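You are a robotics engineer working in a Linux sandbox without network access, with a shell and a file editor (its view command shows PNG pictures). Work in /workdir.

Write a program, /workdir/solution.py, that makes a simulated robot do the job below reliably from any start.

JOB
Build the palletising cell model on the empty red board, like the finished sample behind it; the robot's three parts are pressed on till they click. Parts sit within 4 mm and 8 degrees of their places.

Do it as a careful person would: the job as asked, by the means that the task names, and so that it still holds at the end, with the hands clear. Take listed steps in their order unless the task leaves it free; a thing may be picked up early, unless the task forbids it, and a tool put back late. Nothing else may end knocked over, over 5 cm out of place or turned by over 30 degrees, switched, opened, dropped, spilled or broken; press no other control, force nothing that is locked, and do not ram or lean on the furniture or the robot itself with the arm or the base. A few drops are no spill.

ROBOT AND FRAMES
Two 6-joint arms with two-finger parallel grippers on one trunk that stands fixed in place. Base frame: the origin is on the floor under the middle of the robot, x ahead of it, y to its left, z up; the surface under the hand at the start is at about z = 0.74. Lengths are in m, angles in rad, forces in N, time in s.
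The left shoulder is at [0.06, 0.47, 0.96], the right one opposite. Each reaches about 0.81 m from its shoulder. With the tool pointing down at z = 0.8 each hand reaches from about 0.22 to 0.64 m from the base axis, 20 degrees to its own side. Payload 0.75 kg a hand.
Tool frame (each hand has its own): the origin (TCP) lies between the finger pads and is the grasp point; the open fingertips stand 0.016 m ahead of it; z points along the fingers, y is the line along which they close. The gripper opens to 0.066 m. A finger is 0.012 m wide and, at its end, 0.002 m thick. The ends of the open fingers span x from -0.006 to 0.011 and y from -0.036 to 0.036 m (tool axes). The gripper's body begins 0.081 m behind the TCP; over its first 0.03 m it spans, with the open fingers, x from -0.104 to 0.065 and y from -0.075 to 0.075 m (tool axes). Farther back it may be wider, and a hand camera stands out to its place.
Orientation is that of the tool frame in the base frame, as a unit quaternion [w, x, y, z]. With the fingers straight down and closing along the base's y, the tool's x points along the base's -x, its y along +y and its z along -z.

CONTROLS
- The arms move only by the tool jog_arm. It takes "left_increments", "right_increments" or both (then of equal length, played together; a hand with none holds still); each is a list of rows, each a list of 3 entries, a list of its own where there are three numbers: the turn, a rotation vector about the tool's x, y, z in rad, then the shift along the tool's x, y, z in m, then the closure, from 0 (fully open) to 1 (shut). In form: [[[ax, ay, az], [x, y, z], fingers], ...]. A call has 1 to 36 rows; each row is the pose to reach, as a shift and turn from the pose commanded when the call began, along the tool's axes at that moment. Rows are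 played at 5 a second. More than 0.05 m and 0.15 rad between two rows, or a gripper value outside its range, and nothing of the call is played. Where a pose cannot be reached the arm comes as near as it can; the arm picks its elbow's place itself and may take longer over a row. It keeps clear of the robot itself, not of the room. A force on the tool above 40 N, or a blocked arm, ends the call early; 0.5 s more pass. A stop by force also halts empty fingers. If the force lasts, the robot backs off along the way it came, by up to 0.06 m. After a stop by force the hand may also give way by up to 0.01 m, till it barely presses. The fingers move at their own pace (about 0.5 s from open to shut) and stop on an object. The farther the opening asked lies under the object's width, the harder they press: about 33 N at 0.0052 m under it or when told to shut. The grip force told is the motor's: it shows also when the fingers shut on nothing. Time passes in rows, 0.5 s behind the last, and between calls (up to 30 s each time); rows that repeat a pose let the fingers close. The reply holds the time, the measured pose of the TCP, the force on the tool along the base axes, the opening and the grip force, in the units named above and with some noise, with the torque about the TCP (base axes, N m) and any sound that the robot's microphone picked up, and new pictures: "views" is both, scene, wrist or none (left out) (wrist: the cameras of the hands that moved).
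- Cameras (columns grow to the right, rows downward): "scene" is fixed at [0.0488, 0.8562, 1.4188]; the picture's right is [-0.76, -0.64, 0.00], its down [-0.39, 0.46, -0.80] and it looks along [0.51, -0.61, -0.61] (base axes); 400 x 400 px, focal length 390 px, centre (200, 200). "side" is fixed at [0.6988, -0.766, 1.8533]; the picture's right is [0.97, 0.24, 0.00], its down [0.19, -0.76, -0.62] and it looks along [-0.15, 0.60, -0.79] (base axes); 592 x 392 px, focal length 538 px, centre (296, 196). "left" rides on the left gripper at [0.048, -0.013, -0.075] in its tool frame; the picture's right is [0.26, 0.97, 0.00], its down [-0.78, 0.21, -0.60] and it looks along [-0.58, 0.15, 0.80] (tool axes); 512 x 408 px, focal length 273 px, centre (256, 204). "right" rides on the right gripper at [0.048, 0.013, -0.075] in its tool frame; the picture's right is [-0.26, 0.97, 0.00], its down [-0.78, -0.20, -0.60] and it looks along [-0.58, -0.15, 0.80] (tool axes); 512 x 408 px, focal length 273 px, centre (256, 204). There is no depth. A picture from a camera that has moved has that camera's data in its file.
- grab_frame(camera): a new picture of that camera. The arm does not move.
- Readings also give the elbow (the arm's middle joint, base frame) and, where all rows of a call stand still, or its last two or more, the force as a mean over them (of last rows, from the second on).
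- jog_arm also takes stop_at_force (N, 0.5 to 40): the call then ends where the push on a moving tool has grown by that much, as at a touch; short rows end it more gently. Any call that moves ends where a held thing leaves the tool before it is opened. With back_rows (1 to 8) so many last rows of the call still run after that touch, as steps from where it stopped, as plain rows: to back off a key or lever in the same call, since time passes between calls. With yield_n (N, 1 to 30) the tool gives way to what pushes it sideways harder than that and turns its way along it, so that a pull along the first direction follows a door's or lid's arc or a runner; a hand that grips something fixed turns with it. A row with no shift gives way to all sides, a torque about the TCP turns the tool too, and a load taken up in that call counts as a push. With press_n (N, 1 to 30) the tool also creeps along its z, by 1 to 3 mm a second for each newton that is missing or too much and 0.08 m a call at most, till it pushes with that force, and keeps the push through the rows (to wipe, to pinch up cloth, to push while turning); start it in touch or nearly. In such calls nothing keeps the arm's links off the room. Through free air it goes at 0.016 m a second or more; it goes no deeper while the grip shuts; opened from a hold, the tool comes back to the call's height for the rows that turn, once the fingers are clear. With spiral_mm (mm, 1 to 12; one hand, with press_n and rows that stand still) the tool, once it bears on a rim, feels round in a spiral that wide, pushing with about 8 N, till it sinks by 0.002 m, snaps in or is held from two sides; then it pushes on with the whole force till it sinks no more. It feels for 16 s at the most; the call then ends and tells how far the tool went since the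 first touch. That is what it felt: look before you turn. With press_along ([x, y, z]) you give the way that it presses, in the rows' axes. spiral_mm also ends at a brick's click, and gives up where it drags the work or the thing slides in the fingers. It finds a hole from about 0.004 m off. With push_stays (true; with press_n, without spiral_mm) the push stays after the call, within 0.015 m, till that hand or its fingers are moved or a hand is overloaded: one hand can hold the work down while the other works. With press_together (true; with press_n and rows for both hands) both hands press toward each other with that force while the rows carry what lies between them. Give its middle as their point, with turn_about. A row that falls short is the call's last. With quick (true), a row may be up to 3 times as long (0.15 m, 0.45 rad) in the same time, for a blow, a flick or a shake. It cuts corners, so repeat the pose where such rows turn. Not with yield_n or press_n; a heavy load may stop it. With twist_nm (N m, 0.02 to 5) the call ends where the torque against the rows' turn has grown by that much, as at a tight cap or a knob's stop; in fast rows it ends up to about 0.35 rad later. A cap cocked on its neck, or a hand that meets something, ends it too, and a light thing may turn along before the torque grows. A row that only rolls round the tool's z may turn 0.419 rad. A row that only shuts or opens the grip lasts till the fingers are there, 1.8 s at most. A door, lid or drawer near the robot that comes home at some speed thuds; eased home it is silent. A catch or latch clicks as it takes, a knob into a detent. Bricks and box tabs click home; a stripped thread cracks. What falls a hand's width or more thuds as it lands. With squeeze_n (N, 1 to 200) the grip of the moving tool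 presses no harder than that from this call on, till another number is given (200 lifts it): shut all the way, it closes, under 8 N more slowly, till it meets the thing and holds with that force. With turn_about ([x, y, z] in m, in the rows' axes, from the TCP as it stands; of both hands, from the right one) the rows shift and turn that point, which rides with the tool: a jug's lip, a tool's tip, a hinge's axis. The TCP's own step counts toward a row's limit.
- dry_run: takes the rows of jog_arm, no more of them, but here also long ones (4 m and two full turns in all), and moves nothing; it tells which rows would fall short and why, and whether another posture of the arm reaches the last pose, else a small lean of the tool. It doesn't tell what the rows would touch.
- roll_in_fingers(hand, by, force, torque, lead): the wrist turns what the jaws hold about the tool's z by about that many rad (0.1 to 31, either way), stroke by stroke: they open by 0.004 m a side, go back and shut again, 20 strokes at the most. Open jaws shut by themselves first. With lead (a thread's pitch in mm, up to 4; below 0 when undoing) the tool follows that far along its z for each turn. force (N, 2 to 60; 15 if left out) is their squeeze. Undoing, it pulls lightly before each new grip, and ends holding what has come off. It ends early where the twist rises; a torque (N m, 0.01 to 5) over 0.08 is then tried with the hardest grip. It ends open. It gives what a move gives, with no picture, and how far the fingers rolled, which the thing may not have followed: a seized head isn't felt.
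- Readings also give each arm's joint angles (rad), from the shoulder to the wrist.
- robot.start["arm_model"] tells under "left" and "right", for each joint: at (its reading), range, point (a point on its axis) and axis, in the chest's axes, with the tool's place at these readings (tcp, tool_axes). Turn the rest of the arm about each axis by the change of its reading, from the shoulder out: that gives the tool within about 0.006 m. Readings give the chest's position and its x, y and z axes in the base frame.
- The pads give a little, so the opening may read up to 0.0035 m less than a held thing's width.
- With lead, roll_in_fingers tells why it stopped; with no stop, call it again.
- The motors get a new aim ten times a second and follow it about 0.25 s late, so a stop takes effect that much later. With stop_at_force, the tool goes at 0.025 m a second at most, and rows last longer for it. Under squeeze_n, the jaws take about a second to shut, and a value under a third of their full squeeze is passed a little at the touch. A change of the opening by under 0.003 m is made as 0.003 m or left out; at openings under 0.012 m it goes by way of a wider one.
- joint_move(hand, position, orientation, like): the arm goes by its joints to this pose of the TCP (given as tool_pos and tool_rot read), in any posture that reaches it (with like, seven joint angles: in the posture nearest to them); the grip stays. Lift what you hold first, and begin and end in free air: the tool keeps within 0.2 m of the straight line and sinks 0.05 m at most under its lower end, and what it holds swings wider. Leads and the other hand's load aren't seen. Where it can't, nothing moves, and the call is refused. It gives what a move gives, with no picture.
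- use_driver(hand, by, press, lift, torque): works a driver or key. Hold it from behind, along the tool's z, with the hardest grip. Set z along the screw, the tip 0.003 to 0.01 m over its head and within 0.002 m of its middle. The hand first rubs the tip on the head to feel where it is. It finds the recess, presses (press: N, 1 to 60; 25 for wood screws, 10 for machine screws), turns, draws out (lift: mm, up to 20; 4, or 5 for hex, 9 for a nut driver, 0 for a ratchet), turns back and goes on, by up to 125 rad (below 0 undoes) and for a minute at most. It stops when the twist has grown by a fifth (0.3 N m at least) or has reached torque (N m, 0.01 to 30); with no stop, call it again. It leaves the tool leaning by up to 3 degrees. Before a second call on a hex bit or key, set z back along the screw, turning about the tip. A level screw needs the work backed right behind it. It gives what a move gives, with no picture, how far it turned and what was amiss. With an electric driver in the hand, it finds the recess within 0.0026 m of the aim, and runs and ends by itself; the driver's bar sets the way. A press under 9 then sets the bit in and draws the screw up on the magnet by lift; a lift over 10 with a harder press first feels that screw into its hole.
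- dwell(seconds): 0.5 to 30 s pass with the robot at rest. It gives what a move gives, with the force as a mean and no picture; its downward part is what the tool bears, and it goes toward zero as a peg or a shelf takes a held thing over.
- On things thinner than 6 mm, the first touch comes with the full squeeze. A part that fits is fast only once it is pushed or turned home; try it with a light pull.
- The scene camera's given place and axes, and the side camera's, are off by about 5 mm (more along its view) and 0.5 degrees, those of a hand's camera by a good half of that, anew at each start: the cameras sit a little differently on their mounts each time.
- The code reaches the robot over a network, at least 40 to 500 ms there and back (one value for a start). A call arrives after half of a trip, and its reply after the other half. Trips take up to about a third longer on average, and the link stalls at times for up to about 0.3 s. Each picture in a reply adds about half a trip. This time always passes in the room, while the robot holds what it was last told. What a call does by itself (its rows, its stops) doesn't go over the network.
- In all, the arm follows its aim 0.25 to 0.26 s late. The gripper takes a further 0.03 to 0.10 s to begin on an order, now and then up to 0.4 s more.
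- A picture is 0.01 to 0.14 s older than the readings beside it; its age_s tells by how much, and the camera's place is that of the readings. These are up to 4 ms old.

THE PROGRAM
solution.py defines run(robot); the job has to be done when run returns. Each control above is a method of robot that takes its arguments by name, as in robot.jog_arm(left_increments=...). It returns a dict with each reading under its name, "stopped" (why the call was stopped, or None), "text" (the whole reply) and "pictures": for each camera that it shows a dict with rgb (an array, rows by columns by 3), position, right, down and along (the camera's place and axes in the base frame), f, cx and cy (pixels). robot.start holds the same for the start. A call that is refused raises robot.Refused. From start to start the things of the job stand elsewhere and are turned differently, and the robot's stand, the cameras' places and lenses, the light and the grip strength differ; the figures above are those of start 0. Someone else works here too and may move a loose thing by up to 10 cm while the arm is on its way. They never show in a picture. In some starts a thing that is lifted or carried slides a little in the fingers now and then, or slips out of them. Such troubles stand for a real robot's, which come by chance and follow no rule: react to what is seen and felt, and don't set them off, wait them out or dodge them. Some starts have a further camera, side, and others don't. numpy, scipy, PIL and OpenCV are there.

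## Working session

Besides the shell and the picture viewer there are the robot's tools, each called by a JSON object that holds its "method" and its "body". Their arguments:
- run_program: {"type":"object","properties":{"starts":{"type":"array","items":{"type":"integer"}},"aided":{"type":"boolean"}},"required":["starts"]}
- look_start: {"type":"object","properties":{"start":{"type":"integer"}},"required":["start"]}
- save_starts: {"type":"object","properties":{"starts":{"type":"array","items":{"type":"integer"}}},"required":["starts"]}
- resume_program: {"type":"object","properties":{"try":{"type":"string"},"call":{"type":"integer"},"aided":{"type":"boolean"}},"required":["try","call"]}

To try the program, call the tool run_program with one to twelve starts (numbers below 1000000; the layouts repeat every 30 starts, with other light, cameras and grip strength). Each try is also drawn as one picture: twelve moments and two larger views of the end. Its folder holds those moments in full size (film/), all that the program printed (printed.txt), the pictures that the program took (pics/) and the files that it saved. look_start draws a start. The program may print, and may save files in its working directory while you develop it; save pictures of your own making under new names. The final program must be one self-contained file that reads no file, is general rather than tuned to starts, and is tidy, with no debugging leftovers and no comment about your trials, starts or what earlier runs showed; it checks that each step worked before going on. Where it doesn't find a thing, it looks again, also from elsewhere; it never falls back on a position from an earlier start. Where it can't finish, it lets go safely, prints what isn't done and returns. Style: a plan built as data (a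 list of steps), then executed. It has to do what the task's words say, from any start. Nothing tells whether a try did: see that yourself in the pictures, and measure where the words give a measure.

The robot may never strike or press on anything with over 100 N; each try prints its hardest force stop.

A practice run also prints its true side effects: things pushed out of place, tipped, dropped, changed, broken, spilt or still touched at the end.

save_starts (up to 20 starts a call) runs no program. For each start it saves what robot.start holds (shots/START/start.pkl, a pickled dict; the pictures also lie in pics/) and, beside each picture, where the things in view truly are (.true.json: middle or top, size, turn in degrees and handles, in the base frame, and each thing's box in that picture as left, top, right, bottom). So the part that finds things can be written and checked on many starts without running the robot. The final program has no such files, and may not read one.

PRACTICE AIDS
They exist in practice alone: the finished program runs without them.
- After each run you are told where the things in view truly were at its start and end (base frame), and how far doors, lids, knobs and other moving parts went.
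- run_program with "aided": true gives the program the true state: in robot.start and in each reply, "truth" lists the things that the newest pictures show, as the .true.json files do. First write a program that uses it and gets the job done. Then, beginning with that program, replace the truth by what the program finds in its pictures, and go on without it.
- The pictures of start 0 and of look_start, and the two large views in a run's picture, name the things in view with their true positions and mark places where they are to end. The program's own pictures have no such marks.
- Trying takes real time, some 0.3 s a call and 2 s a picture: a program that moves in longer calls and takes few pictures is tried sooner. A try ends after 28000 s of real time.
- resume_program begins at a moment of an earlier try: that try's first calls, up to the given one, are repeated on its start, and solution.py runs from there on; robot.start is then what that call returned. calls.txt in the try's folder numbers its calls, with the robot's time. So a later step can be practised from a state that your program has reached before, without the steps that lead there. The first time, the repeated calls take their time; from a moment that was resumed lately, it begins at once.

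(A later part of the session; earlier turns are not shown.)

```bash
cd /workdir; cat src/a_geom.py src/b_vision.py src/c_search.py
```

```text
import copy
import functools
import itertools
import math
from collections import Counter, namedtuple

import cv2
import numpy as np
from scipy.linalg import block_diag
from scipy.spatial import ConvexHull
from scipy.spatial.transform import Rotation

MM = 0.001
DEG = math.pi / 180
X, Y, Z = np.eye(3)


class Trouble(Exception):
    """A move or a check did not work out; the step is taken up again from a new look."""


# ---------------------------------------------------------------- poses

def rot(vector):
    return cv2.Rodrigues(np.asarray(vector, float))[0]


def rot_y(a):
    c, s = math.cos(a), math.sin(a)
    return np.array([[c, 0, s], [0, 1, 0], [-s, 0, c]])


def rot_z(a):
    c, s = math.cos(a), math.sin(a)
    return np.array([[c, -s, 0], [s, c, 0], [0, 0, 1]])


def rotvec(R):
    return Rotation.from_matrix(R).as_rotvec()


def pose(R=np.eye(3), p=(0, 0, 0)):
    T = np.eye(4)
    T[:3, :3], T[:3, 3] = R, p
    return T


def inv(T):
    return pose(T[:3, :3].T, -T[:3, :3].T @ T[:3, 3])


def apply(T, points):
    return points @ T[:3, :3].T + T[:3, 3]


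def shifted(T, offset):
    return pose(T[:3, :3], T[:3, 3] + offset)


def nudged(T, twist):
    """T turned about its own origin by twist[:3] and shifted by twist[3:], in base axes."""
    return pose(rot(twist[:3]) @ T[:3, :3], T[:3, 3] + twist[3:])


def twist_between(A, B):
    return np.r_[rotvec(B[:3, :3] @ A[:3, :3].T), B[:3, 3] - A[:3, 3]]


def blend(A, B, t):
    return nudged(A, t * twist_between(A, B))


def unit(v):
    return v / (np.linalg.norm(v, axis=-1, keepdims=True) + 1e-12)


def norm(v):
    return float(np.linalg.norm(v))


def skew(v):
    return np.array([[0, -v[2], v[1]], [v[2], 0, -v[0]], [-v[1], v[0], 0]])


def turn_onto(a, b):
    """The smallest rotation that takes the direction a to b."""
    axis = np.cross(a, b)
    if norm(axis) < 1e-9:
        return np.eye(3) if a @ b > 0 else rot(math.pi * unit(np.cross(a, [0.6, 0.48, 0.64])))
    return rot(unit(axis) * math.atan2(norm(axis), a @ b))


def wrap(a):
    return (a + math.pi) % (2 * math.pi) - math.pi


# ---------------------------------------------------------------- shapes

PAINTS = {
    "unknown": (0, 0, 0), "table": (150, 122, 84), "red": (160, 60, 68), "slate": (72, 76, 86),
    "black": (32, 32, 35), "cream": (180, 180, 158), "grey": (150, 150, 142),
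    "cheese": (190, 145, 70), "yellow": (180, 145, 30), "white": (175, 175, 180),
    "green": (35, 125, 60), "amber": (190, 130, 25), "steel": (115, 118, 128), "finger": (0, 0, 0),
}
PAINT = {name: i for i, name in enumerate(PAINTS)}
PAINT_RGB = np.array(list(PAINTS.values()), float)


def ring(r, n=24):
    a = np.arange(n) * 2 * math.pi / n
    return r * np.c_[np.cos(a), np.sin(a)]


def oblong(x, y, key=0.0):
    """A rectangle's corners, anticlockwise; key cuts the corner at +x, -y."""
    x, y = x / 2, y / 2
    cut = [(x - key, -y), (x, key - y)] if key else [(x, -y)]
    return np.array([(x, y), (-x, y), (-x, -y)] + cut)


def grown(outline, by):
    along = unit(np.roll(outline, -1, 0) - outline)
    out = np.c_[along[:, 1], -along[:, 0]]
    before = np.roll(out, 1, 0)
    return outline + by * (out + before) / (1 + (out * before).sum(1, keepdims=True))


def loft(*levels):
    return np.vstack([np.c_[outline, np.full(len(outline), z)] for outline, z in levels])


def prism(outline, z0, z1):
    return loft((outline, z0), (outline, z1))


def across(outline, half):
    """A prism along y whose outline is given in x and z."""
    return prism(np.asarray(outline, float), -half, half)[:, [0, 2, 1]]


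def box(x0, x1, y0, y1, z0, z1):
    return np.array(list(itertools.product((x0, x1), (y0, y1), (z0, z1))), float)


def walls(inner, thick, z0, z1, lead, drop):
    """The wall round a hole, as convex pieces; its mouth at z1 has a lead-in."""
    outer = grown(inner, thick)
    levels = [(inner, z0), (outer, z0), (outer, z1), (grown(inner, lead), z1),
              (inner, z1 - math.copysign(drop, z1 - z0))]
    return [loft(*[(o[[i - 1, i]], z) for o, z in levels]) for i in range(len(inner))]


def painted(paint, pieces, at=(0, 0)):
    return [(paint, p + [at[0], at[1], 0]) for p in pieces]


class Shape:
    """A union of convex pieces, each given as a paint and corners in mm."""

    def __init__(self, pieces):
        self.paint = np.array([PAINT[paint] for paint, _ in pieces])
        self.pieces = [corners * MM for _, corners in pieces]
        self.corners = np.vstack(self.pieces)
        stops = np.cumsum([len(corners) for corners in self.pieces])
        self.slices = [slice(stop - len(corners), stop) for stop, corners in zip(stops, self.pieces)]
        planes, edges, first = [], [], 0
        for k, corners in enumerate(self.pieces):
            hull = ConvexHull(corners)
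            faces = hull.equations
            alike = np.abs(faces[:, None] - faces[None]).max(2) < 1e-6
            planes.append(faces[np.unique(alike.argmax(1))])
            for f, others in enumerate(hull.neighbors):
                for corner, g in enumerate(others):
                    if g > f and not alike[f, g]:
                        ends = np.delete(hull.simplices[f], corner) + first
                        edges.append([*ends, k, *faces[f, :3], *faces[g, :3]])
            first += len(corners)
        self.planes = planes
        edges = np.array(edges)
        self.ends, self.edge_piece = edges[:, :2].astype(int), edges[:, 2].astype(int)
        self.sides = edges[:, 3:].reshape(-1, 2, 3)
        self.sharp = (self.sides[:, 0] * self.sides[:, 1]).sum(1) < math.cos(35 * DEG)
        self.low = np.array([c.min(0) for c in self.pieces])
        self.high = np.array([c.max(0) for c in self.pieces])
        self.middle = (self.corners.min(0) + self.corners.max(0)) / 2
        self.radius = np.linalg.norm(self.corners - self.middle, axis=1).max()

    def skin(self, spacing):
        """Points all over the surface, about that far apart."""
        points = []
        for corners in self.pieces:
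            for a, b, c in corners[ConvexHull(corners).simplices]:
                n = math.ceil(2 * max(norm(b - a), norm(c - a), norm(c - b)) / spacing)
                i, j = np.tril_indices(n + 1)
                points.append(a + np.outer(i - j, b - a) / n + np.outer(j, c - a) / n)
        points = np.vstack(points)
        cells = np.round(points / spacing).astype(int)
        outer_first = np.argsort(-np.linalg.norm(points - self.middle, axis=1))
        return points[outer_first[np.unique(cells[outer_first], axis=0, return_index=True)[1]]]

    def cast(self, origin, rays):
        """Where rays from origin first meet the shape: depth, paint and surface normal."""
        depth, paint, normal = np.full(len(rays), np.inf), np.zeros(len(rays), int), np.zeros_like(rays)
        to = (self.low + self.high) / 2 - origin
        reach = (to ** 2).sum(1) - ((self.high - self.low) ** 2).sum(1) / 4
        towards = unit(rays) @ to.T
        near = (reach < 0) | (towards > np.sqrt(np.maximum(reach, 0)))
        for k in np.flatnonzero(near.any(0)):
            i, planes = np.flatnonzero(near[:, k]), self.planes[k]
            rate = rays[i] @ planes[:, :3].T + 1e-15
            t = -(planes[:, :3] @ origin + planes[:, 3]) / rate
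            entering = np.where(rate < 0, t, -np.inf)
            enter = entering.max(1)
            hit = (enter > 0) & (enter < np.where(rate > 0, t, np.inf).min(1)) & (enter < depth[i])
            i = i[hit]
            depth[i], paint[i], normal[i] = enter[hit], self.paint[k], planes[entering[hit].argmax(1), :3]
        return depth, paint, normal

    def distance(self, points, limit):
        """A lower bound of each point's distance from the shape (negative inside), up to limit."""
        out = np.full(len(points), limit)
        close = np.flatnonzero(((points - self.middle) ** 2).sum(1) < (self.radius + limit) ** 2)
        points = points[close]
        for planes, low, high in zip(self.planes, self.low, self.high):
            apart = np.maximum(low - points, points - high).max(1)
            near = apart < limit
            if near.any():
                i = close[near]
                d = (points[near] @ planes[:, :3].T + planes[:, 3]).max(1)
                out[i] = np.minimum(out[i], np.maximum(d, apart[near]))
        return out


# ---------------------------------------------------------------- seeing edges

TABLE_Z = 0.74
Outline = namedtuple("Outline", "points normals contrast weight where")
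Match = namedtuple("Match", "pose share count info pull")


class Picture:
    """One picture, with the camera's pose as it is believed to be."""

    def __init__(self, data):
        self.rgb = np.asarray(data["rgb"], np.uint8)
        axes = np.array([data["right"], data["down"], data["along"]], float).T
        self.camera = pose(Rotation.from_matrix(axes).as_matrix(), data["position"])
        self.f = data["f"]
        self.centre = np.array([data["cx"], data["cy"]]) - 0.5
        self.size = np.array(self.rgb.shape[1::-1])

    def project(self, points):
        p = apply(inv(self.camera), points)
        return p[..., :2] / np.maximum(p[..., 2:], 1e-3) * self.f + self.centre, p[..., 2]

    def rays(self, pixels):
        return np.c_[(pixels - self.centre) / self.f, np.ones(len(pixels))] @ self.camera[:3, :3].T

    def on_level(self, pixels, z):
        rays = self.rays(pixels)
        return self.camera[:3, 3] + rays * ((z - self.camera[2, 3]) / np.minimum(rays[:, 2:], -1e-3))

    def inside(self, pixels, margin=3):
        return ((pixels >= margin) & (pixels <= self.size - 1 - margin)).all(-1)

    def sample(self, pixels, image):
        pixels = pixels.astype(np.float32)
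        return cv2.remap(image, pixels[..., 0], pixels[..., 1], cv2.INTER_LINEAR, borderMode=cv2.BORDER_REPLICATE)

    def cast(self, pixels, scene):
        """What a scene of (shape, pose) shows at these pixels: depth, paint, normal, index."""
        rays, eye = self.rays(pixels), self.camera[:3, 3]
        paint = np.where(-rays[:, 2] * 0.7 > eye[2] - TABLE_Z, PAINT["table"], PAINT["unknown"])
        depth, normal, index = np.full(len(rays), 9.0), np.tile(Z, (len(rays), 1)), np.full(len(rays), -1)
        for k, (shape, T) in enumerate(scene):
            d, p, n = shape.cast(apply(inv(T), eye), rays @ T[:3, :3])
            hit = d < depth
            depth[hit], paint[hit], normal[hit], index[hit] = d[hit], p[hit], n[hit] @ T[:3, :3].T, k
        return depth, paint, normal, index


def outline(picture, shape, T, others, step=3.0):
    """Points on the shape's edges that show in the picture, and the change of colour due there."""
    eye = apply(inv(T), picture.camera[:3, 3])
    a, b = shape.corners[shape.ends[:, 0]], shape.corners[shape.ends[:, 1]]
    facing = (shape.sides * (eye - a)[:, None]).sum(2) > 0
    (pa, za), (pb, zb) = picture.project(apply(T, a)), picture.project(apply(T, b))
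    length = np.minimum(np.linalg.norm(pb - pa, axis=1), 900)
    used = ((facing[:, 0] != facing[:, 1]) | (shape.sharp & facing[:, 0])) & (np.maximum(za, zb) > 0.02)
    counts = np.where(used & (length > 0.7), np.maximum(1, np.round(length / step)), 0).astype(int)
    edge = np.repeat(np.arange(len(a)), counts)
    t = (np.arange(len(edge)) - np.repeat(np.cumsum(counts) - counts, counts) + 0.5) / counts[edge]
    points = a[edge] + t[:, None] * (b - a)[edge]
    pixels, depth = picture.project(apply(T, points))
    along = unit(picture.project(apply(T, points + 1e-3 * (b - a)[edge]))[0] - pixels)
    keep = np.flatnonzero(picture.inside(pixels) & (depth > 0.02))
    normals = np.c_[along[:, 1], -along[:, 0]]
    scene = [(shape, T)] + list(others)

    def both_sides(offset):
        sides = pixels[keep] + offset * np.array([-1, 1])[:, None, None] * normals[keep]
        return [v.reshape(2, len(keep), *v.shape[1:]) for v in picture.cast(sides.reshape(-1, 2), scene)]

    d, paint, n, index = both_sides(0.03)
    gap = np.abs(d - depth[keep])
    apart = (paint[0] != paint[1]) | ((n[0] * n[1]).sum(1) < math.cos(35 * DEG)) | (gap.max(0) > 6 * MM)
    real = apart & (gap.min(0) < 1.5 * MM) & (d.min(0) > depth[keep] - 1.5 * MM) & (index == 0).any(0)
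    keep, paint = keep[real], paint[:, real]
    _, wide, _, index = both_sides(1.5)
    known = (wide != PAINT["unknown"]).all(0) & (wide != PAINT["finger"]).all(0)
    contrast = (PAINT_RGB[wide[1]] - PAINT_RGB[wide[0]]) * known[:, None]
    weight = np.where(paint[0] == paint[1], 0.35, 1.0) * np.where((wide == paint).all(0), 1.0, 0.3)
    weight *= np.minimum(1, length[edge[keep]] / counts[edge[keep]] / step)
    if PAINT["finger"] not in shape.paint:
        weight[(wide == PAINT["finger"]).any(0)] = 0
    ok = weight > 0
    keep = keep[ok]
    return Outline(points[keep], normals[keep], contrast[ok], weight[ok], (edge[keep], t[keep]))


HUE_FIRST = np.eye(3) - 0.55 / 3


def edge_peaks(picture, pixels, normals, contrast, reach, most=4):
    """The best steps of colour across each outline point: their offsets and merits (0 to 1)."""
    t = np.arange(-reach - 1.5, reach + 1.51, 0.5)
    line = pixels[:, None] + t[None, :, None] * normals[:, None]
    side = np.c_[-normals[:, 1], normals[:, 0]][:, None]
    squared = np.square(picture.rgb, dtype=np.float32)
    profile = sum(picture.sample(line + s * side, squared) for s in (-1, 0, 1)) / 3
    step = (profile[:, 4:] + profile[:, 3:-1] - profile[:, 1:-3] - profile[:, :-4]) / 2
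    level = np.sqrt(profile[:, 2:-2])
    light, step = np.linalg.norm(step @ HUE_FIRST, axis=2), step / (2 * level + 1) @ HUE_FIRST
    size = np.linalg.norm(step, axis=2)
    agree = (step * unit(contrast @ HUE_FIRST)[:, None]).sum(2) / (size + 1e-6)
    gate = np.where(np.abs(contrast).sum(1, keepdims=True) > 60, np.clip(1.6 * agree, 0.03, 1), 0.7)
    merit = gate * size ** 2 / (size ** 2 + (3 + 0.06 * level.mean(2)) ** 2)
    left, mid, right = light[:, :-2], light[:, 1:-1], light[:, 2:]
    size = size[:, 1:-1] * ((mid > left) & (mid >= right))
    merit = merit[:, 1:-1] * (size > 2.5) * np.sqrt(size / (size.max(1, keepdims=True) + 1e-6))
    offset = t[3:-3] + 0.25 * np.clip((right - left) / np.maximum(2 * mid - left - right, 1e-6), -1, 1)
    best = np.argsort(-merit, axis=1)[:, :most]
    return np.take_along_axis(offset, best, 1), np.take_along_axis(merit, best, 1)


def edge_slopes(picture, T, points, normals):
    """How far each point moves along its normal (pixels) for a twist of T."""
    world = apply(T, points)
    p = apply(inv(picture.camera), world)
    pull = np.c_[normals, -(normals * p[:, :2]).sum(1) / p[:, 2]] * (picture.f / p[:, 2:]) @ picture.camera[:3, :3].T
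    return np.c_[np.cross(world - T[:3, 3], pull), pull]


def soft_choice(offsets, merits, at, sigma):
    """The offset each point is drawn to and how surely, with steps farther than sigma fading."""
    miss = offsets - at[:, None]
    w = merits * np.exp(-0.5 * (miss / sigma) ** 2)
    total = w.sum(1)
    return (w * miss).sum(1) / (total + 1e-9), total / (total + 0.15)


def fit(picture, shape, T, cov, others, reach=12, start=None):
    """The pose at which the shape's edges lie on the picture's, given a prior pose and covariance."""
    prior, stiffness = T, np.linalg.inv(cov)
    T = T if start is None else start
    stages = [r for r in (24, 12, 6) if r <= reach] + [3, 2]
    for r in stages:
        line = outline(picture, shape, T, others, 3.0 if r <= 3 else 5.0)
        if len(line.points) < 8:
            return Match(T, 0.0, 0.0, np.zeros((6, 6)), np.zeros(6))
        origin = picture.project(apply(T, line.points))[0]
        offsets, merits = edge_peaks(picture, origin, line.normals, line.contrast, r + 1)
        trust = line.weight / max(1.0, math.sqrt(line.weight.sum() / 12))
        for sigma in np.geomspace(r / 2, r / 4, 6):
            at = ((picture.project(apply(T, line.points))[0] - origin) * line.normals).sum(1)
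            miss, sure = soft_choice(offsets, merits, at, sigma)
            J = edge_slopes(picture, T, line.points, line.normals)
            w = trust * sure / (0.6 * sigma) ** 2
            info = J.T @ (w[:, None] * J)
            T = nudged(T, np.linalg.solve(info + stiffness, J.T @ (w * miss) - stiffness @ twist_between(prior, T)))
    found = (merits * np.exp(-0.5 * ((offsets - at[:, None]) / 0.8) ** 2)).max(1)
    temper = np.linalg.inv(np.eye(6) + info @ model_doubt(picture, T, apply(T, line.points)))
    pull = (info + stiffness) @ twist_between(prior, T)
    return Match(T, float(found @ line.weight / line.weight.sum()), float(line.weight.sum()), temper @ info, temper @ pull)


def model_doubt(picture, T, points):
    """The error that no number of edge points averages out, as the model and the blur are not exact."""
    centre = points.mean(0)
    sight = centre - picture.camera[:3, 3]
    size = max(norm(np.cross(points, unit(sight)).std(0)), 0.003)
    slip = 0.1 * MM + 0.15 * norm(sight) / picture.f
    return spread(slip / size, slip * np.array([0.7, 0.7, 0.7 * norm(sight) / size]), turn_onto(Z, unit(sight)), centre - T[:3, 3])


def spread(turn, shift, axes=np.eye(3), pivot=(0, 0, 0)):
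    """The covariance of a twist, from spreads about and along axes at a pivot (seen from the origin)."""
    A = np.block([[axes, np.zeros((3, 3))], [skew(pivot) @ axes, axes]])
    return A @ np.diag(np.r_[np.ones(3) * turn, np.ones(3) * shift] ** 2) @ A.T


# ---------------------------------------------------------------- seeing colours

def tones(rgb):
    """Brightness, redness and yellowness, on scales that shade and colour cast only shift."""
    r, g, b = np.moveaxis(np.log(np.asarray(rgb, np.float32) + 12), -1, 0)
    return np.stack([(r + g + b) / 3, r - g, g - b], -1)


TABLE_TONE = np.array([4.82, 0.19, 0.3], np.float32)
SHADES = {
    "table": ((0.05, 0, 0), (-0.7, 0, -0.03), 1), "red": ((-0.08, 0.65, -0.33), (-0.8, 0.58, -0.33), 2),
    "slate": ((-0.25, -0.21, -0.36), (-0.85, -0.19, -0.35), 1.2), "black": ((-0.7, -0.2, -0.34), (-1.6, -0.13, -0.29), 1.4),
    "cream": ((0.5, -0.16, -0.17), (-0.3, -0.11, -0.15), 1), "grey": ((0.48, -0.19, -0.24), (-0.35, -0.14, -0.19), 1),
    "cheese": ((0.34, -0.01, 0.06), (-0.35, 0.12, 0.3), 1.2), "yellow": ((0.1, -0.01, 0.72), (-0.85, 0.03, 0.85), 2.5),
    "white": ((0.55, -0.18, -0.3), (-0.2, -0.16, -0.27), 1), "green": ((0, -0.75, 0.35), (-0.5, -0.7, 0.3), 3),
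    "amber": ((0.1, 0.17, 0.7), (-0.4, 0.25, 0.8), 2), "steel": ((0.4, -0.2, -0.33), (-0.5, -0.19, -0.33), 1.2),
}
KIN = (("cream", "grey"), ("grey", "cream"), ("grey", "white"), ("white", "grey"), ("black", "slate"), ("black", "steel"),
       ("slate", "steel"), ("slate", "black"))
TONE_SPREAD = np.array([0.09, 0.03, 0.04], np.float32)


def table_tones(seen):
    """The tone that the bare table has, or would have, at each pixel."""
    small = cv2.resize(seen, (64, 51), interpolation=cv2.INTER_AREA)
    field = np.broadcast_to(TABLE_TONE, small.shape)
    for blur, allowed in ((30, (0.25, 0.06, 0.07)), (7, (0.18, 0.03, 0.035)), (4, (0.09, 0.025, 0.03))):
        weight = np.exp(-0.5 * (((small - field) / np.float32(allowed)) ** 2).sum(2, keepdims=True))
        total = cv2.GaussianBlur(weight, (0, 0), blur)[..., None] + 0.02
        field = field + cv2.GaussianBlur(weight * (small - field), (0, 0), blur) / total
    return cv2.resize(field, seen.shape[1::-1])


@functools.lru_cache(maxsize=1)
def likeness(picture):
    """For each paint, how well each pixel's colour goes with it (0 to 1), between its lit and shaded tone."""
    seen = tones(cv2.GaussianBlur(np.float32(picture.rgb), (0, 0), 0.7))
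    seen -= table_tones(seen)
    apart = np.full((len(PAINTS), *seen.shape[:2]), 1e4, np.float32)
    for paint, (lit, shaded, wider) in SHADES.items():
        scale = 1 / (TONE_SPREAD * np.float32([1, wider, wider ** 1.5]))
        off, span = (seen - np.float32(lit)) * scale, np.float32(np.subtract(shaded, lit)) * scale
        along = off @ span / (span @ span)
        apart[PAINT[paint]] = np.einsum("ijk,ijk->ij", off, off) - (span @ span) * (along ** 2 - (along - np.clip(along, 0, 1)) ** 2)
    apart = np.sqrt(np.maximum(apart, 0) + 1)
    like = np.exp(apart.min(0) - apart)
    for paint, kin in KIN:
        like[PAINT[paint]] = np.maximum(like[PAINT[paint]], 0.85 * np.exp(apart.min(0) - apart[PAINT[kin]]))
    return like


def sketch(picture, scene, canvas, corner=(0, 0)):
    """Paints a scene of (shape, pose) on the canvas, far pieces first."""
    pieces = []
    for shape, T in scene:
        pixels, depth = picture.project(apply(T, shape.corners))
        pixels = np.clip((pixels - corner) * 8, -40000, 40000).astype(np.int32)
        for paint, part in zip(shape.paint, shape.slices):
            if depth[part].max() > 0.02:
                pieces.append((depth[part].max(), paint, pixels[part]))
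    for _, paint, pixels in sorted(pieces, key=lambda piece: -piece[0]):
        cv2.fillConvexPoly(canvas, cv2.convexHull(pixels), int(paint), cv2.LINE_8, 3)
    return canvas


class Backdrop:
    """What a picture should show of the known scene, and how well its colours bear that out."""

    def __init__(self, picture, scene, shrink=1):
        self.picture, self.scene, self.like = picture, scene, likeness(picture)
        if shrink > 1:
            self.picture = picture = copy.copy(picture)
            picture.f, picture.size = picture.f / shrink, picture.size // shrink
            picture.centre = (picture.centre + 0.5) / shrink - 0.5
            self.like = np.array([cv2.resize(layer, picture.size, interpolation=cv2.INTER_AREA) for layer in self.like])
        self.paints = sketch(picture, scene, np.full(picture.size[::-1], PAINT["table"], np.uint8))
        self.usual = np.take_along_axis(self.like, self.paints[None], 0)[0]
        self.covered = cv2.dilate(np.uint8(self.paints == PAINT["finger"]), np.ones((3, 3), np.uint8)) > 0

    def blobs(self, paint):
        """Patches of that paint that the scene does not account for: their pixels, largest first."""
        near = np.ones((5, 5), np.uint8)
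        strange = (self.like[paint] > 0.7) & (self.usual < 0.4) & ~cv2.dilate(np.uint8(self.covered), near).astype(bool)
        for shown in np.unique(self.paints):
            strange &= ~((cv2.dilate(np.uint8(self.paints == shown), near) > 0) & (self.like[shown] > 0.6))
        strange = cv2.morphologyEx(np.uint8(strange), cv2.MORPH_OPEN, np.ones((3, 3), np.uint8))
        count, labels = cv2.connectedComponents(cv2.dilate(strange, near))
        rows, columns = np.nonzero(strange)
        patches = [np.c_[columns, rows][labels[rows, columns] == k] for k in range(1, count)]
        return sorted([patch for patch in patches if len(patch) > 25], key=len, reverse=True)

    def slide(self, shape, guesses, reach):
        """Each guessed pose, slid to where its colours match best, as (score, share of it that matches, pose)."""
        picture, eye, margin = self.picture, self.picture.camera[:3, 3], reach + 100
        far = norm(apply(guesses[0], shape.middle) - eye)
        nearer = [(s, T) for s, T in self.scene if norm(apply(T, s.middle) - eye) < far and 0.02 < s.high.max(0)[2]
                  and s.radius < 0.1]
        shown = (sketch(picture, nearer, np.zeros_like(self.paints)) == 0) & ~self.covered
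        paints = np.unique(shape.paint)
        gain = [np.pad((self.like[k] - self.usual) * shown, margin) for k in paints]
        stray, found = np.maximum(np.max(gain, 0), 0), []
        for T in guesses:
            pixels = picture.project(apply(T, shape.corners))[0]
            low = np.maximum(pixels.min(0) - 5, -99).astype(int)
            high = np.minimum(pixels.max(0) + 6, picture.size + 99).astype(int)
            if (high - low).min() < 4:
                continue
            drawn = sketch(picture, [(shape, T)], np.zeros((high - low)[::-1], np.uint8), low)
            rim = (cv2.dilate(drawn, np.ones((7, 7), np.uint8)) > 0) & (drawn == 0)
            window = tuple(slice(low[i] + margin - reach, high[i] + margin + reach) for i in (1, 0))
            layers = [(g, drawn == k) for g, k in zip(gain, paints)] + [(stray, -1.0 * rim)]
            score = sum(cv2.matchTemplate(g[window], t.astype(np.float32), cv2.TM_CCORR) for g, t in layers if t.any())
            _, best, _, at = cv2.minMaxLoc(np.float32(score))
            middle = apply(T, shape.middle)
            pixel, depth = picture.project(middle[None])
            pixel = pixel + at - reach
            there = picture.on_level(pixel, middle[2])[0] if eye[2] > middle[2] + 0.05 else eye + picture.rays(pixel)[0] * depth
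            found.append((best, best / max(1, (drawn > 0).sum()), shifted(T, there - middle)))
        return sorted(found, key=lambda f: -f[0])


def colour_evidence(picture, shape, poses, others):
    """For poses that look much alike: how well the pixels in which they differ go with each."""
    corners = picture.project(apply(poses[0], shape.corners))[0]
    low, high = np.maximum(corners.min(0) - 8, 1), np.minimum(corners.max(0) + 8, picture.size - 2)
    step = max(1, int((high - low).max() / 90))
    grid = np.stack(np.meshgrid(*[np.arange(int(a), int(b), step) for a, b in zip(low, high)]), -1).reshape(-1, 2)
    if not len(grid):
        return np.zeros(len(poses))
    paints = np.array([picture.cast(grid.astype(float), [(shape, T)] + others)[1] for T in poses])
    telling = (paints != paints[0]).any(0) & (paints != PAINT["unknown"]).all(0) & (paints != PAINT["finger"]).all(0)
    return likeness(picture)[paints[:, telling], grid[telling, 1], grid[telling, 0]].sum(1) * step
```

```bash
cd /workdir; cat src/d_models.py src/e_kinematics.py src/f_belief.py
```

```text
# ---------------------------------------------------------------- what the things look like (mm)

def at(x=0.0, y=0.0, z=0.0, yaw=0.0):
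    return pose(rot_z(yaw * DEG), np.array([x, y, z]) * MM)


def moved(pieces, T):
    return [(paint, apply(T, corners * MM) / MM) for paint, corners in pieces]


def peg(side, key, z0, z1):
    square = oblong(side, side, key)
    return loft((square, z0), (square, z1 - 0.8), (grown(square, -0.8), z1))


WHEEL = painted("cheese", [loft(*[(ring(r), z) for r, z in (
    (17.7, 0), (19.2, 3), (20.1, 7), (20.5, 12), (20.1, 17), (19.2, 21), (17.7, 24))])])
POST = painted("black", [prism(ring(5, 16), 0, 100)])
BEACON = painted("white", [prism(ring(6.1, 16), 0, 70)]) + [
    (paint, prism(ring(7.5, 16), z, z + 10)) for paint, z in (("green", 70), ("amber", 80), ("red", 90))]
PALLET = painted("black", [prism(oblong(56, 96), 0, 3), prism(oblong(56, 96), 11, 15.6)] + [
    box(-27.9, 27.9, y0, y1, 3, 11) for y0, y1 in ((-47.9, -32), (-8, 8), (32, 47.9))])
FENCE = painted("yellow", [box(-39, -32.2, -4.5, 4.5, 0, 82), box(32.2, 39, -4.5, 4.5, 0, 82),
                           box(-32.2, 32.2, -4.5, 4.5, 0, 15.7), box(-32.2, 32.2, -4.5, 4.5, 72.5, 82)])
MESH = painted("unknown", [box(-32.2, 32.2, -0.5, 0.5, 15.7, 72.5)])
CABINET = (painted("grey", [prism(oblong(50, 32), 0, 86)])
           + painted("red", [across(ring(5.6, 12) + [11.4, 72], 0.1) - [0, 16.05, 0]])
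           + painted("black", [box(-20, -16.5, -16.15, -15.95, 42, 58)]))
BASE = (painted("black", [prism(oblong(46, 46, 9), 0, 12.4), loft((ring(20.6), 12.4), (ring(18.8), 35))])
        + painted("steel", [peg(16, 4.3, 35, 46.8)]))
UPPER_ARM = (
    painted("cream", walls(oblong(17, 17, 4.3), 7, 12.2, 0, 1, 2.9) + [
        prism(ring(19.1), 12.2, 24.4), loft((oblong(28.5, 26.4), 24.4), (oblong(24, 26.4), 51)),
        loft((oblong(23, 19.6), 51), (oblong(23, 19.6) - [9.7, 0], 100.8))])
    + painted("black", [across(ring(11, 20) + [0, 40.2], 16.6)])
    + painted("steel", [peg(14.4, 4.5, 100.8, 113)], (-9.7, 0)))
FOREARM = (
    painted("cream", walls(oblong(15.3, 15.3, 4.5), 5.3, 12.8, 0, 1.1, 2.9) + [
        across([(-13.8, 12.8), (13.4, 12.8), (29.3, 47.4), (-13.6, 43.5)], 11.1),
        across([(20, 31.4), (120, 36.2), (120, 48.2), (30, 47.6)], 7.2),
        across(ring(8.9, 16) + [120, 41.6], 8.9), prism(ring(5.5, 12) + [120, 0], 34, 41.6)])
    + painted("black", [across(ring(8.9, 20) + [0, 30.3], 14.4), box(-27.6, -10, -9, 9, 20.6, 39.8),
                        box(115.2, 124.8, -17.9, 17.9, 10.8, 14.8)])
    + painted("steel", [prism(ring(4.9, 12), 14.8, 34)], (120, 0))
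    + [piece for y in (-12.7, 12.7) for piece in
       painted("red", [loft((ring(5.2, 12), 0), (ring(2, 12), 4.6))], (120, y))
       + painted("amber", [prism(ring(1.8, 8), 4.6, 10.8)], (120, y))])

DECK = 16.0
MAGAZINE, PALLET_SEAT, BASE_SEAT, CABINET_SEAT, BEACON_SEAT = (-115, -45), (98, -35), (-12, -35), (-128, 72), (138, 90)
POST_SEATS = [np.add(MAGAZINE, 27.2 * rot_z(a * DEG)[:2, 0]) for a in (90, 210, 330)]
FENCE_SEATS = [(-40, 92, 0), (58, 92, 0), (154, 22, 90)]
FENCE_SLOT = painted("slate", walls(oblong(78.9, 9.8), 2.9, 0, 10.1, 1.3, 2.7))
BOARD = (
    painted("black", [prism(oblong(338.8, 218.6), 0, DECK - 0.2)])
    + painted("red", [prism(oblong(338.8, 218.6), DECK - 0.2, DECK)])
    + moved(painted("slate", [prism(ring(18), 0, 14.8)], MAGAZINE)
            + painted("slate", walls(ring(6.5, 12), 3, 0, 14, 0.9, 1.5), BEACON_SEAT)
            + painted("slate", walls(oblong(46.9, 46.9, 9.3), 2.9, 0, 10.1, 1.3, 2.2), BASE_SEAT)
            + painted("slate", walls(oblong(56.8, 96.8), 3, 0, 5, 1.4, 2.1), PALLET_SEAT)
            + painted("slate", walls(oblong(51, 33), 2.85, 0, 10.2, 1.2, 2), CABINET_SEAT)
            + [p for seat in POST_SEATS for p in painted("slate", walls(ring(5.5, 12), 3, 0, 14.1, 0.9, 1.5), seat)]
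            + [p for x, y, yaw in FENCE_SEATS for p in moved(FENCE_SLOT, at(x, y, 0, yaw))], at(z=DECK)))

RACK_DECK = 8.0
FENCE_RACK_SLOTS = [at(0, y, RACK_DECK) for y in (-50, 0, 50)]
FENCE_RACK = painted("slate", [prism(oblong(99.5, 149.5), 0, RACK_DECK)]) + [
    p for slot in FENCE_RACK_SLOTS for p in moved(FENCE_SLOT, slot)]
ROD_RACK_SLOTS = [at(x, 0, RACK_DECK) for x in (-72, -24, 24, 72)]
ROD_RACK = painted("slate", [prism(oblong(189, 43), 0, RACK_DECK)]) + [
    p for slot in ROD_RACK_SLOTS for p in moved(painted("slate", walls(ring(6.9, 12), 2.3, 0, 14, 1, 1.7)), slot)]
PLINTH_HEIGHT = 70.0
PLINTH = painted("white", [prism(oblong(360, 240), -PLINTH_HEIGHT, 0)])


def finger_pieces(opening):
    blade = np.array([(x, y, 15.55) for x in (8.76, -1.18) for y in (-0.1, 1.56)]
                     + [(-27.3, 7, -58.5), (-27.3, 24, -58.5), (20.9, 5.2, -43.5), (20.9, 26.5, -43.5)])
    root = np.vstack([across(ring(11.5, 12) + [17.4, -51.8], 9) + [0, 16, 0], box(-27, 18, 9, 26, -70, -69)])
    return [("finger", (piece + [0, opening / MM / 2, 0]) * [1, side, 1]) for side in (1, -1) for piece in (blade, root)]


HAND_BODY = painted("finger", [box(-28, 28, -76, 76, -122, -69), box(-105, -28, -24, 24, -135, -78),
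                               box(28, 66, -30, 30, -125, -82), box(-40, 40, -40, 40, -215, -122)])


# ---------------------------------------------------------------- the arms' geometry

SIDES = {"left": -1.0, "right": 1.0}
UPPER_LINK, FORE_LINK, HAND_LINK, ELBOW_OFFSET = 0.3059, 0.300, 0.200, 0.1965
JOINT_LOW = np.array([-3.054, -1.815, 0.035, -3.054, -1.832, -3.054])
JOINT_HIGH = np.array([3.054, 1.221, 3.106, 3.054, 2.199, 3.054])
FULL_OPENING = 0.066
Links = namedtuple("Links", "tool origins axes")


def shoulder(side):
    return np.array([0.06, -0.47 * side, 0.96])


def links(side, q):
    """The tool's pose and each joint's place and axis, for the joint angles q."""
    waist = rot_z(side * q[0])
    fore = waist @ rot_y(q[1] + q[2])
    rolled = fore @ rot_z(side * q[3])
    R = rolled @ rot_y(q[4]) @ rot_z(side * q[5])
    top = shoulder(side)
    elbow = top + UPPER_LINK * waist @ rot_y(q[1] + ELBOW_OFFSET)[:, 2]
    wrist = elbow + FORE_LINK * fore[:, 2]
    return Links(pose(R, wrist + HAND_LINK * R[:, 2]), np.array([top, top, elbow, wrist, wrist, wrist]),
                 np.array([side * Z, waist[:, 1], waist[:, 1], side * fore[:, 2], rolled[:, 1], side * R[:, 2]]))


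def jacobian(chain):
    return np.vstack([chain.axes.T, np.cross(chain.axes, chain.tool[:3, 3] - chain.origins).T])


def weight_torques(chain):
    """The torque that the arm's own weight puts on each joint."""
    elbow, wrist = chain.origins[2:4]
    hand = wrist + 0.1 * chain.tool[:3, 2]
    torques = np.zeros(6)
    for place, mass, joints in ((elbow, 0.6, 2), (wrist, 0.6, 3), (hand, 0.8, 6), (hand - 0.05 * chain.tool[:3, 0], 0.25, 6)):
        arm = place - chain.origins[:joints]
        torques[:joints] += 9.8 * mass * (arm[:, 0] * chain.axes[:joints, 1] - arm[:, 1] * chain.axes[:joints, 0])
    return torques


def solve_joints(side, T):
    """Joint angles for tool poses (any leading axes), for both wrist postures; nan where out of reach."""
    R = T[..., :3, :3]
    w = T[..., :3, 3] - HAND_LINK * R[..., 2] - shoulder(side)
    c = ((w ** 2).sum(-1) - UPPER_LINK ** 2 - FORE_LINK ** 2) / (2 * UPPER_LINK * FORE_LINK)
    bend = np.arccos(np.where(np.abs(c) < 1, c, np.nan))
    turn = np.arctan2(w[..., 1], w[..., 0])
    lean = np.arctan2(np.hypot(w[..., 0], w[..., 1]), w[..., 2]) - np.arctan2(FORE_LINK * np.sin(bend), UPPER_LINK + FORE_LINK * c)
    ct, st, cp, sp = (v[..., None] for v in (np.cos(turn), np.sin(turn), np.cos(lean + bend), np.sin(lean + bend)))
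    out, sideways = ct * R[..., 0, :] + st * R[..., 1, :], ct * R[..., 1, :] - st * R[..., 0, :]
    first, last = cp * out - sp * R[..., 2, :], sp * out + cp * R[..., 2, :]
    return np.stack([np.stack([
        side * turn, lean - ELBOW_OFFSET, bend + ELBOW_OFFSET,
        side * np.arctan2(flip * sideways[..., 2], flip * first[..., 2]), flip * np.arccos(np.clip(last[..., 2], -1, 1)),
        side * np.arctan2(flip * last[..., 1], -flip * last[..., 0])], -1) for flip in (1, -1)], -2)


def nearest_joints(side, T, near):
    q = solve_joints(side, T)
    q = near + wrap(q - near)
    return q[np.argmin(np.abs(q - near).sum(1))]


def joint_room(q):
    """How far the joints are from their limits; the elbow has to stay a little bent."""
    return np.nan_to_num(np.minimum(np.minimum(q - JOINT_LOW, JOINT_HIGH - q).min(-1), q[..., 2] - ELBOW_OFFSET - 0.12), nan=-1)


def nominal_mount(side):
    yaw, pitch = 14.85 * DEG, 36.62 * DEG
    right = np.array([-side * math.sin(yaw), math.cos(yaw), 0])
    along = np.array([-math.sin(pitch) * math.cos(yaw), -side * math.sin(pitch) * math.sin(yaw), math.cos(pitch)])
    return pose(np.array([right, np.cross(along, right), along]).T, [0.0482, side * 0.0128, -0.0744])


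@functools.lru_cache(maxsize=None)
def fingers(millimetres):
    return Shape(finger_pieces(millimetres * MM))


def find_mount(side, pictures):
    """Where a hand's camera sits, from the outline of the open fingers in its pictures."""
    shape, here, nominal = fingers(66), np.eye(4), nominal_mount(side)
    picture = copy.copy(pictures[0])
    picture.camera = nominal

    def blades(step):
        line = outline(picture, shape, here, [], step)
        keep = (line.weight > 0.7) & (shape.edge_piece[line.where[0]] % 2 == 0)
        pixels = picture.project(line.points[keep])[0]
        inward = picture.cast(pixels + line.normals[keep], [(shape, here)])[3] == 0
        return line.points[keep], pixels, line.normals[keep] * np.where(inward, -1, 1)[:, None]

    points, _, normals = blades(8.0)
    shifts = np.array(list(itertools.product(np.arange(-8, 8.1, 0.8), repeat=3))) * MM
    pixels = picture.project(points[None] - shifts[:, None])[0]
    score = -0.003 * len(pictures) * ((shifts / (3 * MM)) ** 2).sum(1)
    for shot in pictures:
        grey = cv2.GaussianBlur(np.log(shot.rgb.max(2) + np.float32(10)), (0, 0), 1.5)
        score += np.tanh(2 * (shot.sample(pixels + 2 * normals, grey) - shot.sample(pixels - 2 * normals, grey))).mean(1)
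    offset = np.r_[0, 0, 0, shifts[score.argmax()]]
    stiffness = np.linalg.inv(spread(0.25 * DEG, 3 * MM))
    for r in (5, 4, 3, 2, 2, 1.5, 1.5):
        picture.camera = nudged(nominal, offset)
        points, pixels, normals = blades(4.0)
        pull = edge_slopes(picture, here, points, normals)[:, 3:]
        J = -np.c_[np.cross(points - picture.camera[:3, 3], pull), pull]
        H, g = stiffness.copy(), -stiffness @ offset
        for shot in pictures:
            steps = edge_peaks(shot, pixels, normals, np.full((len(pixels), 3), 70.0), int(r) + 2)
            miss, sure = soft_choice(*steps, np.zeros(len(pixels)), r / 2)
            w = 1.2 * sure / r ** 2 / len(pictures)
            H, g = H + J.T @ (w[:, None] * J), g + J.T @ (w * miss)
        offset = offset + np.linalg.solve(H, g)
    return nudged(nominal, offset)


# ---------------------------------------------------------------- what is believed, and how surely

def both(R):
    return np.kron(np.eye(2), R)


def lever(offset):
    """Takes a twist about one point to the same twist about a point at that offset."""
    return np.block([[np.eye(3), np.zeros((3, 3))], [-skew(offset), np.eye(3)]])


class Belief:
    """One Kalman filter over the errors of both arms, the cameras and all things."""

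    def __init__(self):
        self.members, self.sizes, self.cov = [], [], np.zeros((0, 0))

    def slot(self, member):
        k = self.members.index(member)
        return sum(self.sizes[:k]) + np.arange(self.sizes[k])

    def add(self, member, cov):
        self.members.append(member)
        self.sizes.append(len(cov))
        self.cov = block_diag(self.cov, cov)

    def remove(self, member):
        rows, k = self.slot(member), self.members.index(member)
        self.cov = np.delete(np.delete(self.cov, rows, 0), rows, 1)
        del self.members[k], self.sizes[k]

    def columns(self, member, block):
        A = np.zeros((len(block), len(self.cov)))
        A[:, self.slot(member)] = block
        return A

    def doubt(self, A):
        return A @ self.cov @ A.T

    def learn(self, A, info, pull):
        """Takes in a measurement of A @ errors, given as information matrix and vector."""
        gain = self.cov @ A.T
        temper = np.linalg.inv(np.eye(len(A)) + info @ A @ gain)
        self.cov -= gain @ temper @ info @ gain.T
        self.cov = (self.cov + self.cov.T) / 2
        for member, change in zip(self.members, np.split(gain @ temper @ pull, np.cumsum(self.sizes))):
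            member.correct(change)


class Frame:
    """A pose in the belief. It rides with its parent (a hand or another frame), if it has one."""

    def __init__(self, belief, T, cov, parent=None):
        self.belief, self.parent = belief, parent
        self.local = inv(parent.pose) @ T if parent else T
        belief.add(self, both(T[:3, :3]).T @ cov @ both(T[:3, :3]))

    @property
    def pose(self):
        return self.parent.pose @ self.local if self.parent else self.local

    def correct(self, change):
        self.local = self.local @ pose(rot(change[:3]), change[3:])

    def slopes(self):
        T = self.pose
        return self.belief.columns(self, both(T[:3, :3])) + slopes_at(self.parent, T[:3, 3])

    def attach(self, parent):
        """From now on it rides with that parent."""
        T, rows, cov = self.pose, self.belief.slot(self), self.belief.cov
        A = both(T[:3, :3]).T @ (self.slopes() - slopes_at(parent, T[:3, 3]))
        cov[rows] = A @ cov
        cov[:, rows] = cov @ A.T
        self.parent, self.local = parent, inv(parent.pose) @ T if parent else T

    def loosen(self, cov):
        """It may have moved by that much."""
        rows, R = self.belief.slot(self), both(self.pose[:3, :3])
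        self.belief.cov[np.ix_(rows, rows)] += R.T @ cov @ R

    def turn(self, T):
        """It is the same pose, but counted in axes that are turned by T."""
        rows, cov, A = self.belief.slot(self), self.belief.cov, both(T[:3, :3]).T
        cov[rows] = A @ cov[rows]
        cov[:, rows] = cov[:, rows] @ A.T
        self.local = self.local @ T

    def put(self, T, cov, parent=None):
        """Forgets where it was."""
        self.belief.remove(self)
        Frame.__init__(self, self.belief, T, cov, parent)


def slopes_at(frame, point):
    """How a point that rides with the frame twists for each error in the belief."""
    return lever(point - frame.pose[:3, 3]) @ frame.slopes() if frame else 0.0


class Calibration:
    """How the hand truly lies, given the joint readings.

    Its state: joint offsets, flex under the arm's weight, a twist of the whole arm,
    a twist of the hand, and a remainder that holds only near the last posture.
    """
    SPREAD = np.r_[[0.022] * 6, 0, 0.002, 0.004, 0.015, 0.01, 0.02, [0.035] * 3, [0.01] * 3,
                   [0.008] * 3, [0.002] * 3, [0.004] * 3, [0.001] * 3]
    REMAINDER = slice(24, 30)

    def __init__(self, belief, side):
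        self.belief, self.side, self.pivot = belief, side, np.array([0.4, -0.2 * side, 0.9])
        self.state = np.zeros(30)
        belief.add(self, np.diag(self.SPREAD ** 2))

    def correct(self, change):
        self.state += change

    def frames(self):
        s = self.state
        return nudged(pose(p=self.pivot), s[12:18]) @ pose(p=-self.pivot), pose(rot(s[18:21]), s[21:24])

    def tool(self, q):
        s, (whole, hand) = self.state, self.frames()
        bent = q + s[:6] + s[6:12] * weight_torques(links(self.side, q))
        return nudged(whole @ links(self.side, bent).tool @ hand, s[self.REMAINDER])

    def slopes(self, q):
        chain = links(self.side, q)
        J, R, whole = jacobian(chain), chain.tool[:3, :3], lever(chain.tool[:3, 3] - self.pivot)
        return self.belief.columns(self, np.hstack([J, J * weight_torques(chain), whole, both(R), np.eye(6)]))

    def postures(self, T):
        """Roughly the joint readings that put the tool at the poses T."""
        whole, hand = self.frames()
        typical = self.state[:6] + self.state[6:12] * [0, 9, 5, 0, 0.2, 0]
        return solve_joints(self.side, inv(whole) @ T @ inv(hand)) - typical

    def joints(self, T, q):
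        """From the readings q to those that put the tool at T close by; at a joint's limit the tool leans instead."""
        weight = np.r_[[0.1] * 3, [1] * 3]
        low, high = JOINT_LOW + 0.025, JOINT_HIGH - 0.025
        low[2] = ELBOW_OFFSET - self.state[2] + 0.1
        for _ in range(4):
            J, miss = jacobian(links(self.side, q)) * weight[:, None], twist_between(self.tool(q), T) * weight
            step, free = np.zeros(6), np.ones(6, bool)
            for _ in range(2):
                step[free] = np.linalg.solve(J.T[free] @ J[:, free] + 1e-5 * np.eye(free.sum()),
                                             J.T[free] @ (miss - J[:, ~free] @ step[~free]))
                free &= (q + step > low) & (q + step < high)
                step = np.clip(q + step, low, high) - q
            q = q + step * min(1.0, 0.3 / (np.abs(step).max() + 1e-9))
        return q

    def moved_by(self, distance):
        keep = math.exp(-distance / 0.6)
        rows, cov = self.belief.slot(self)[self.REMAINDER], self.belief.cov
        self.state[self.REMAINDER] *= keep
        cov[rows] *= keep
        cov[:, rows] *= keep
        cov[rows, rows] += (1.03 - keep ** 2) * self.SPREAD[self.REMAINDER] ** 2
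```

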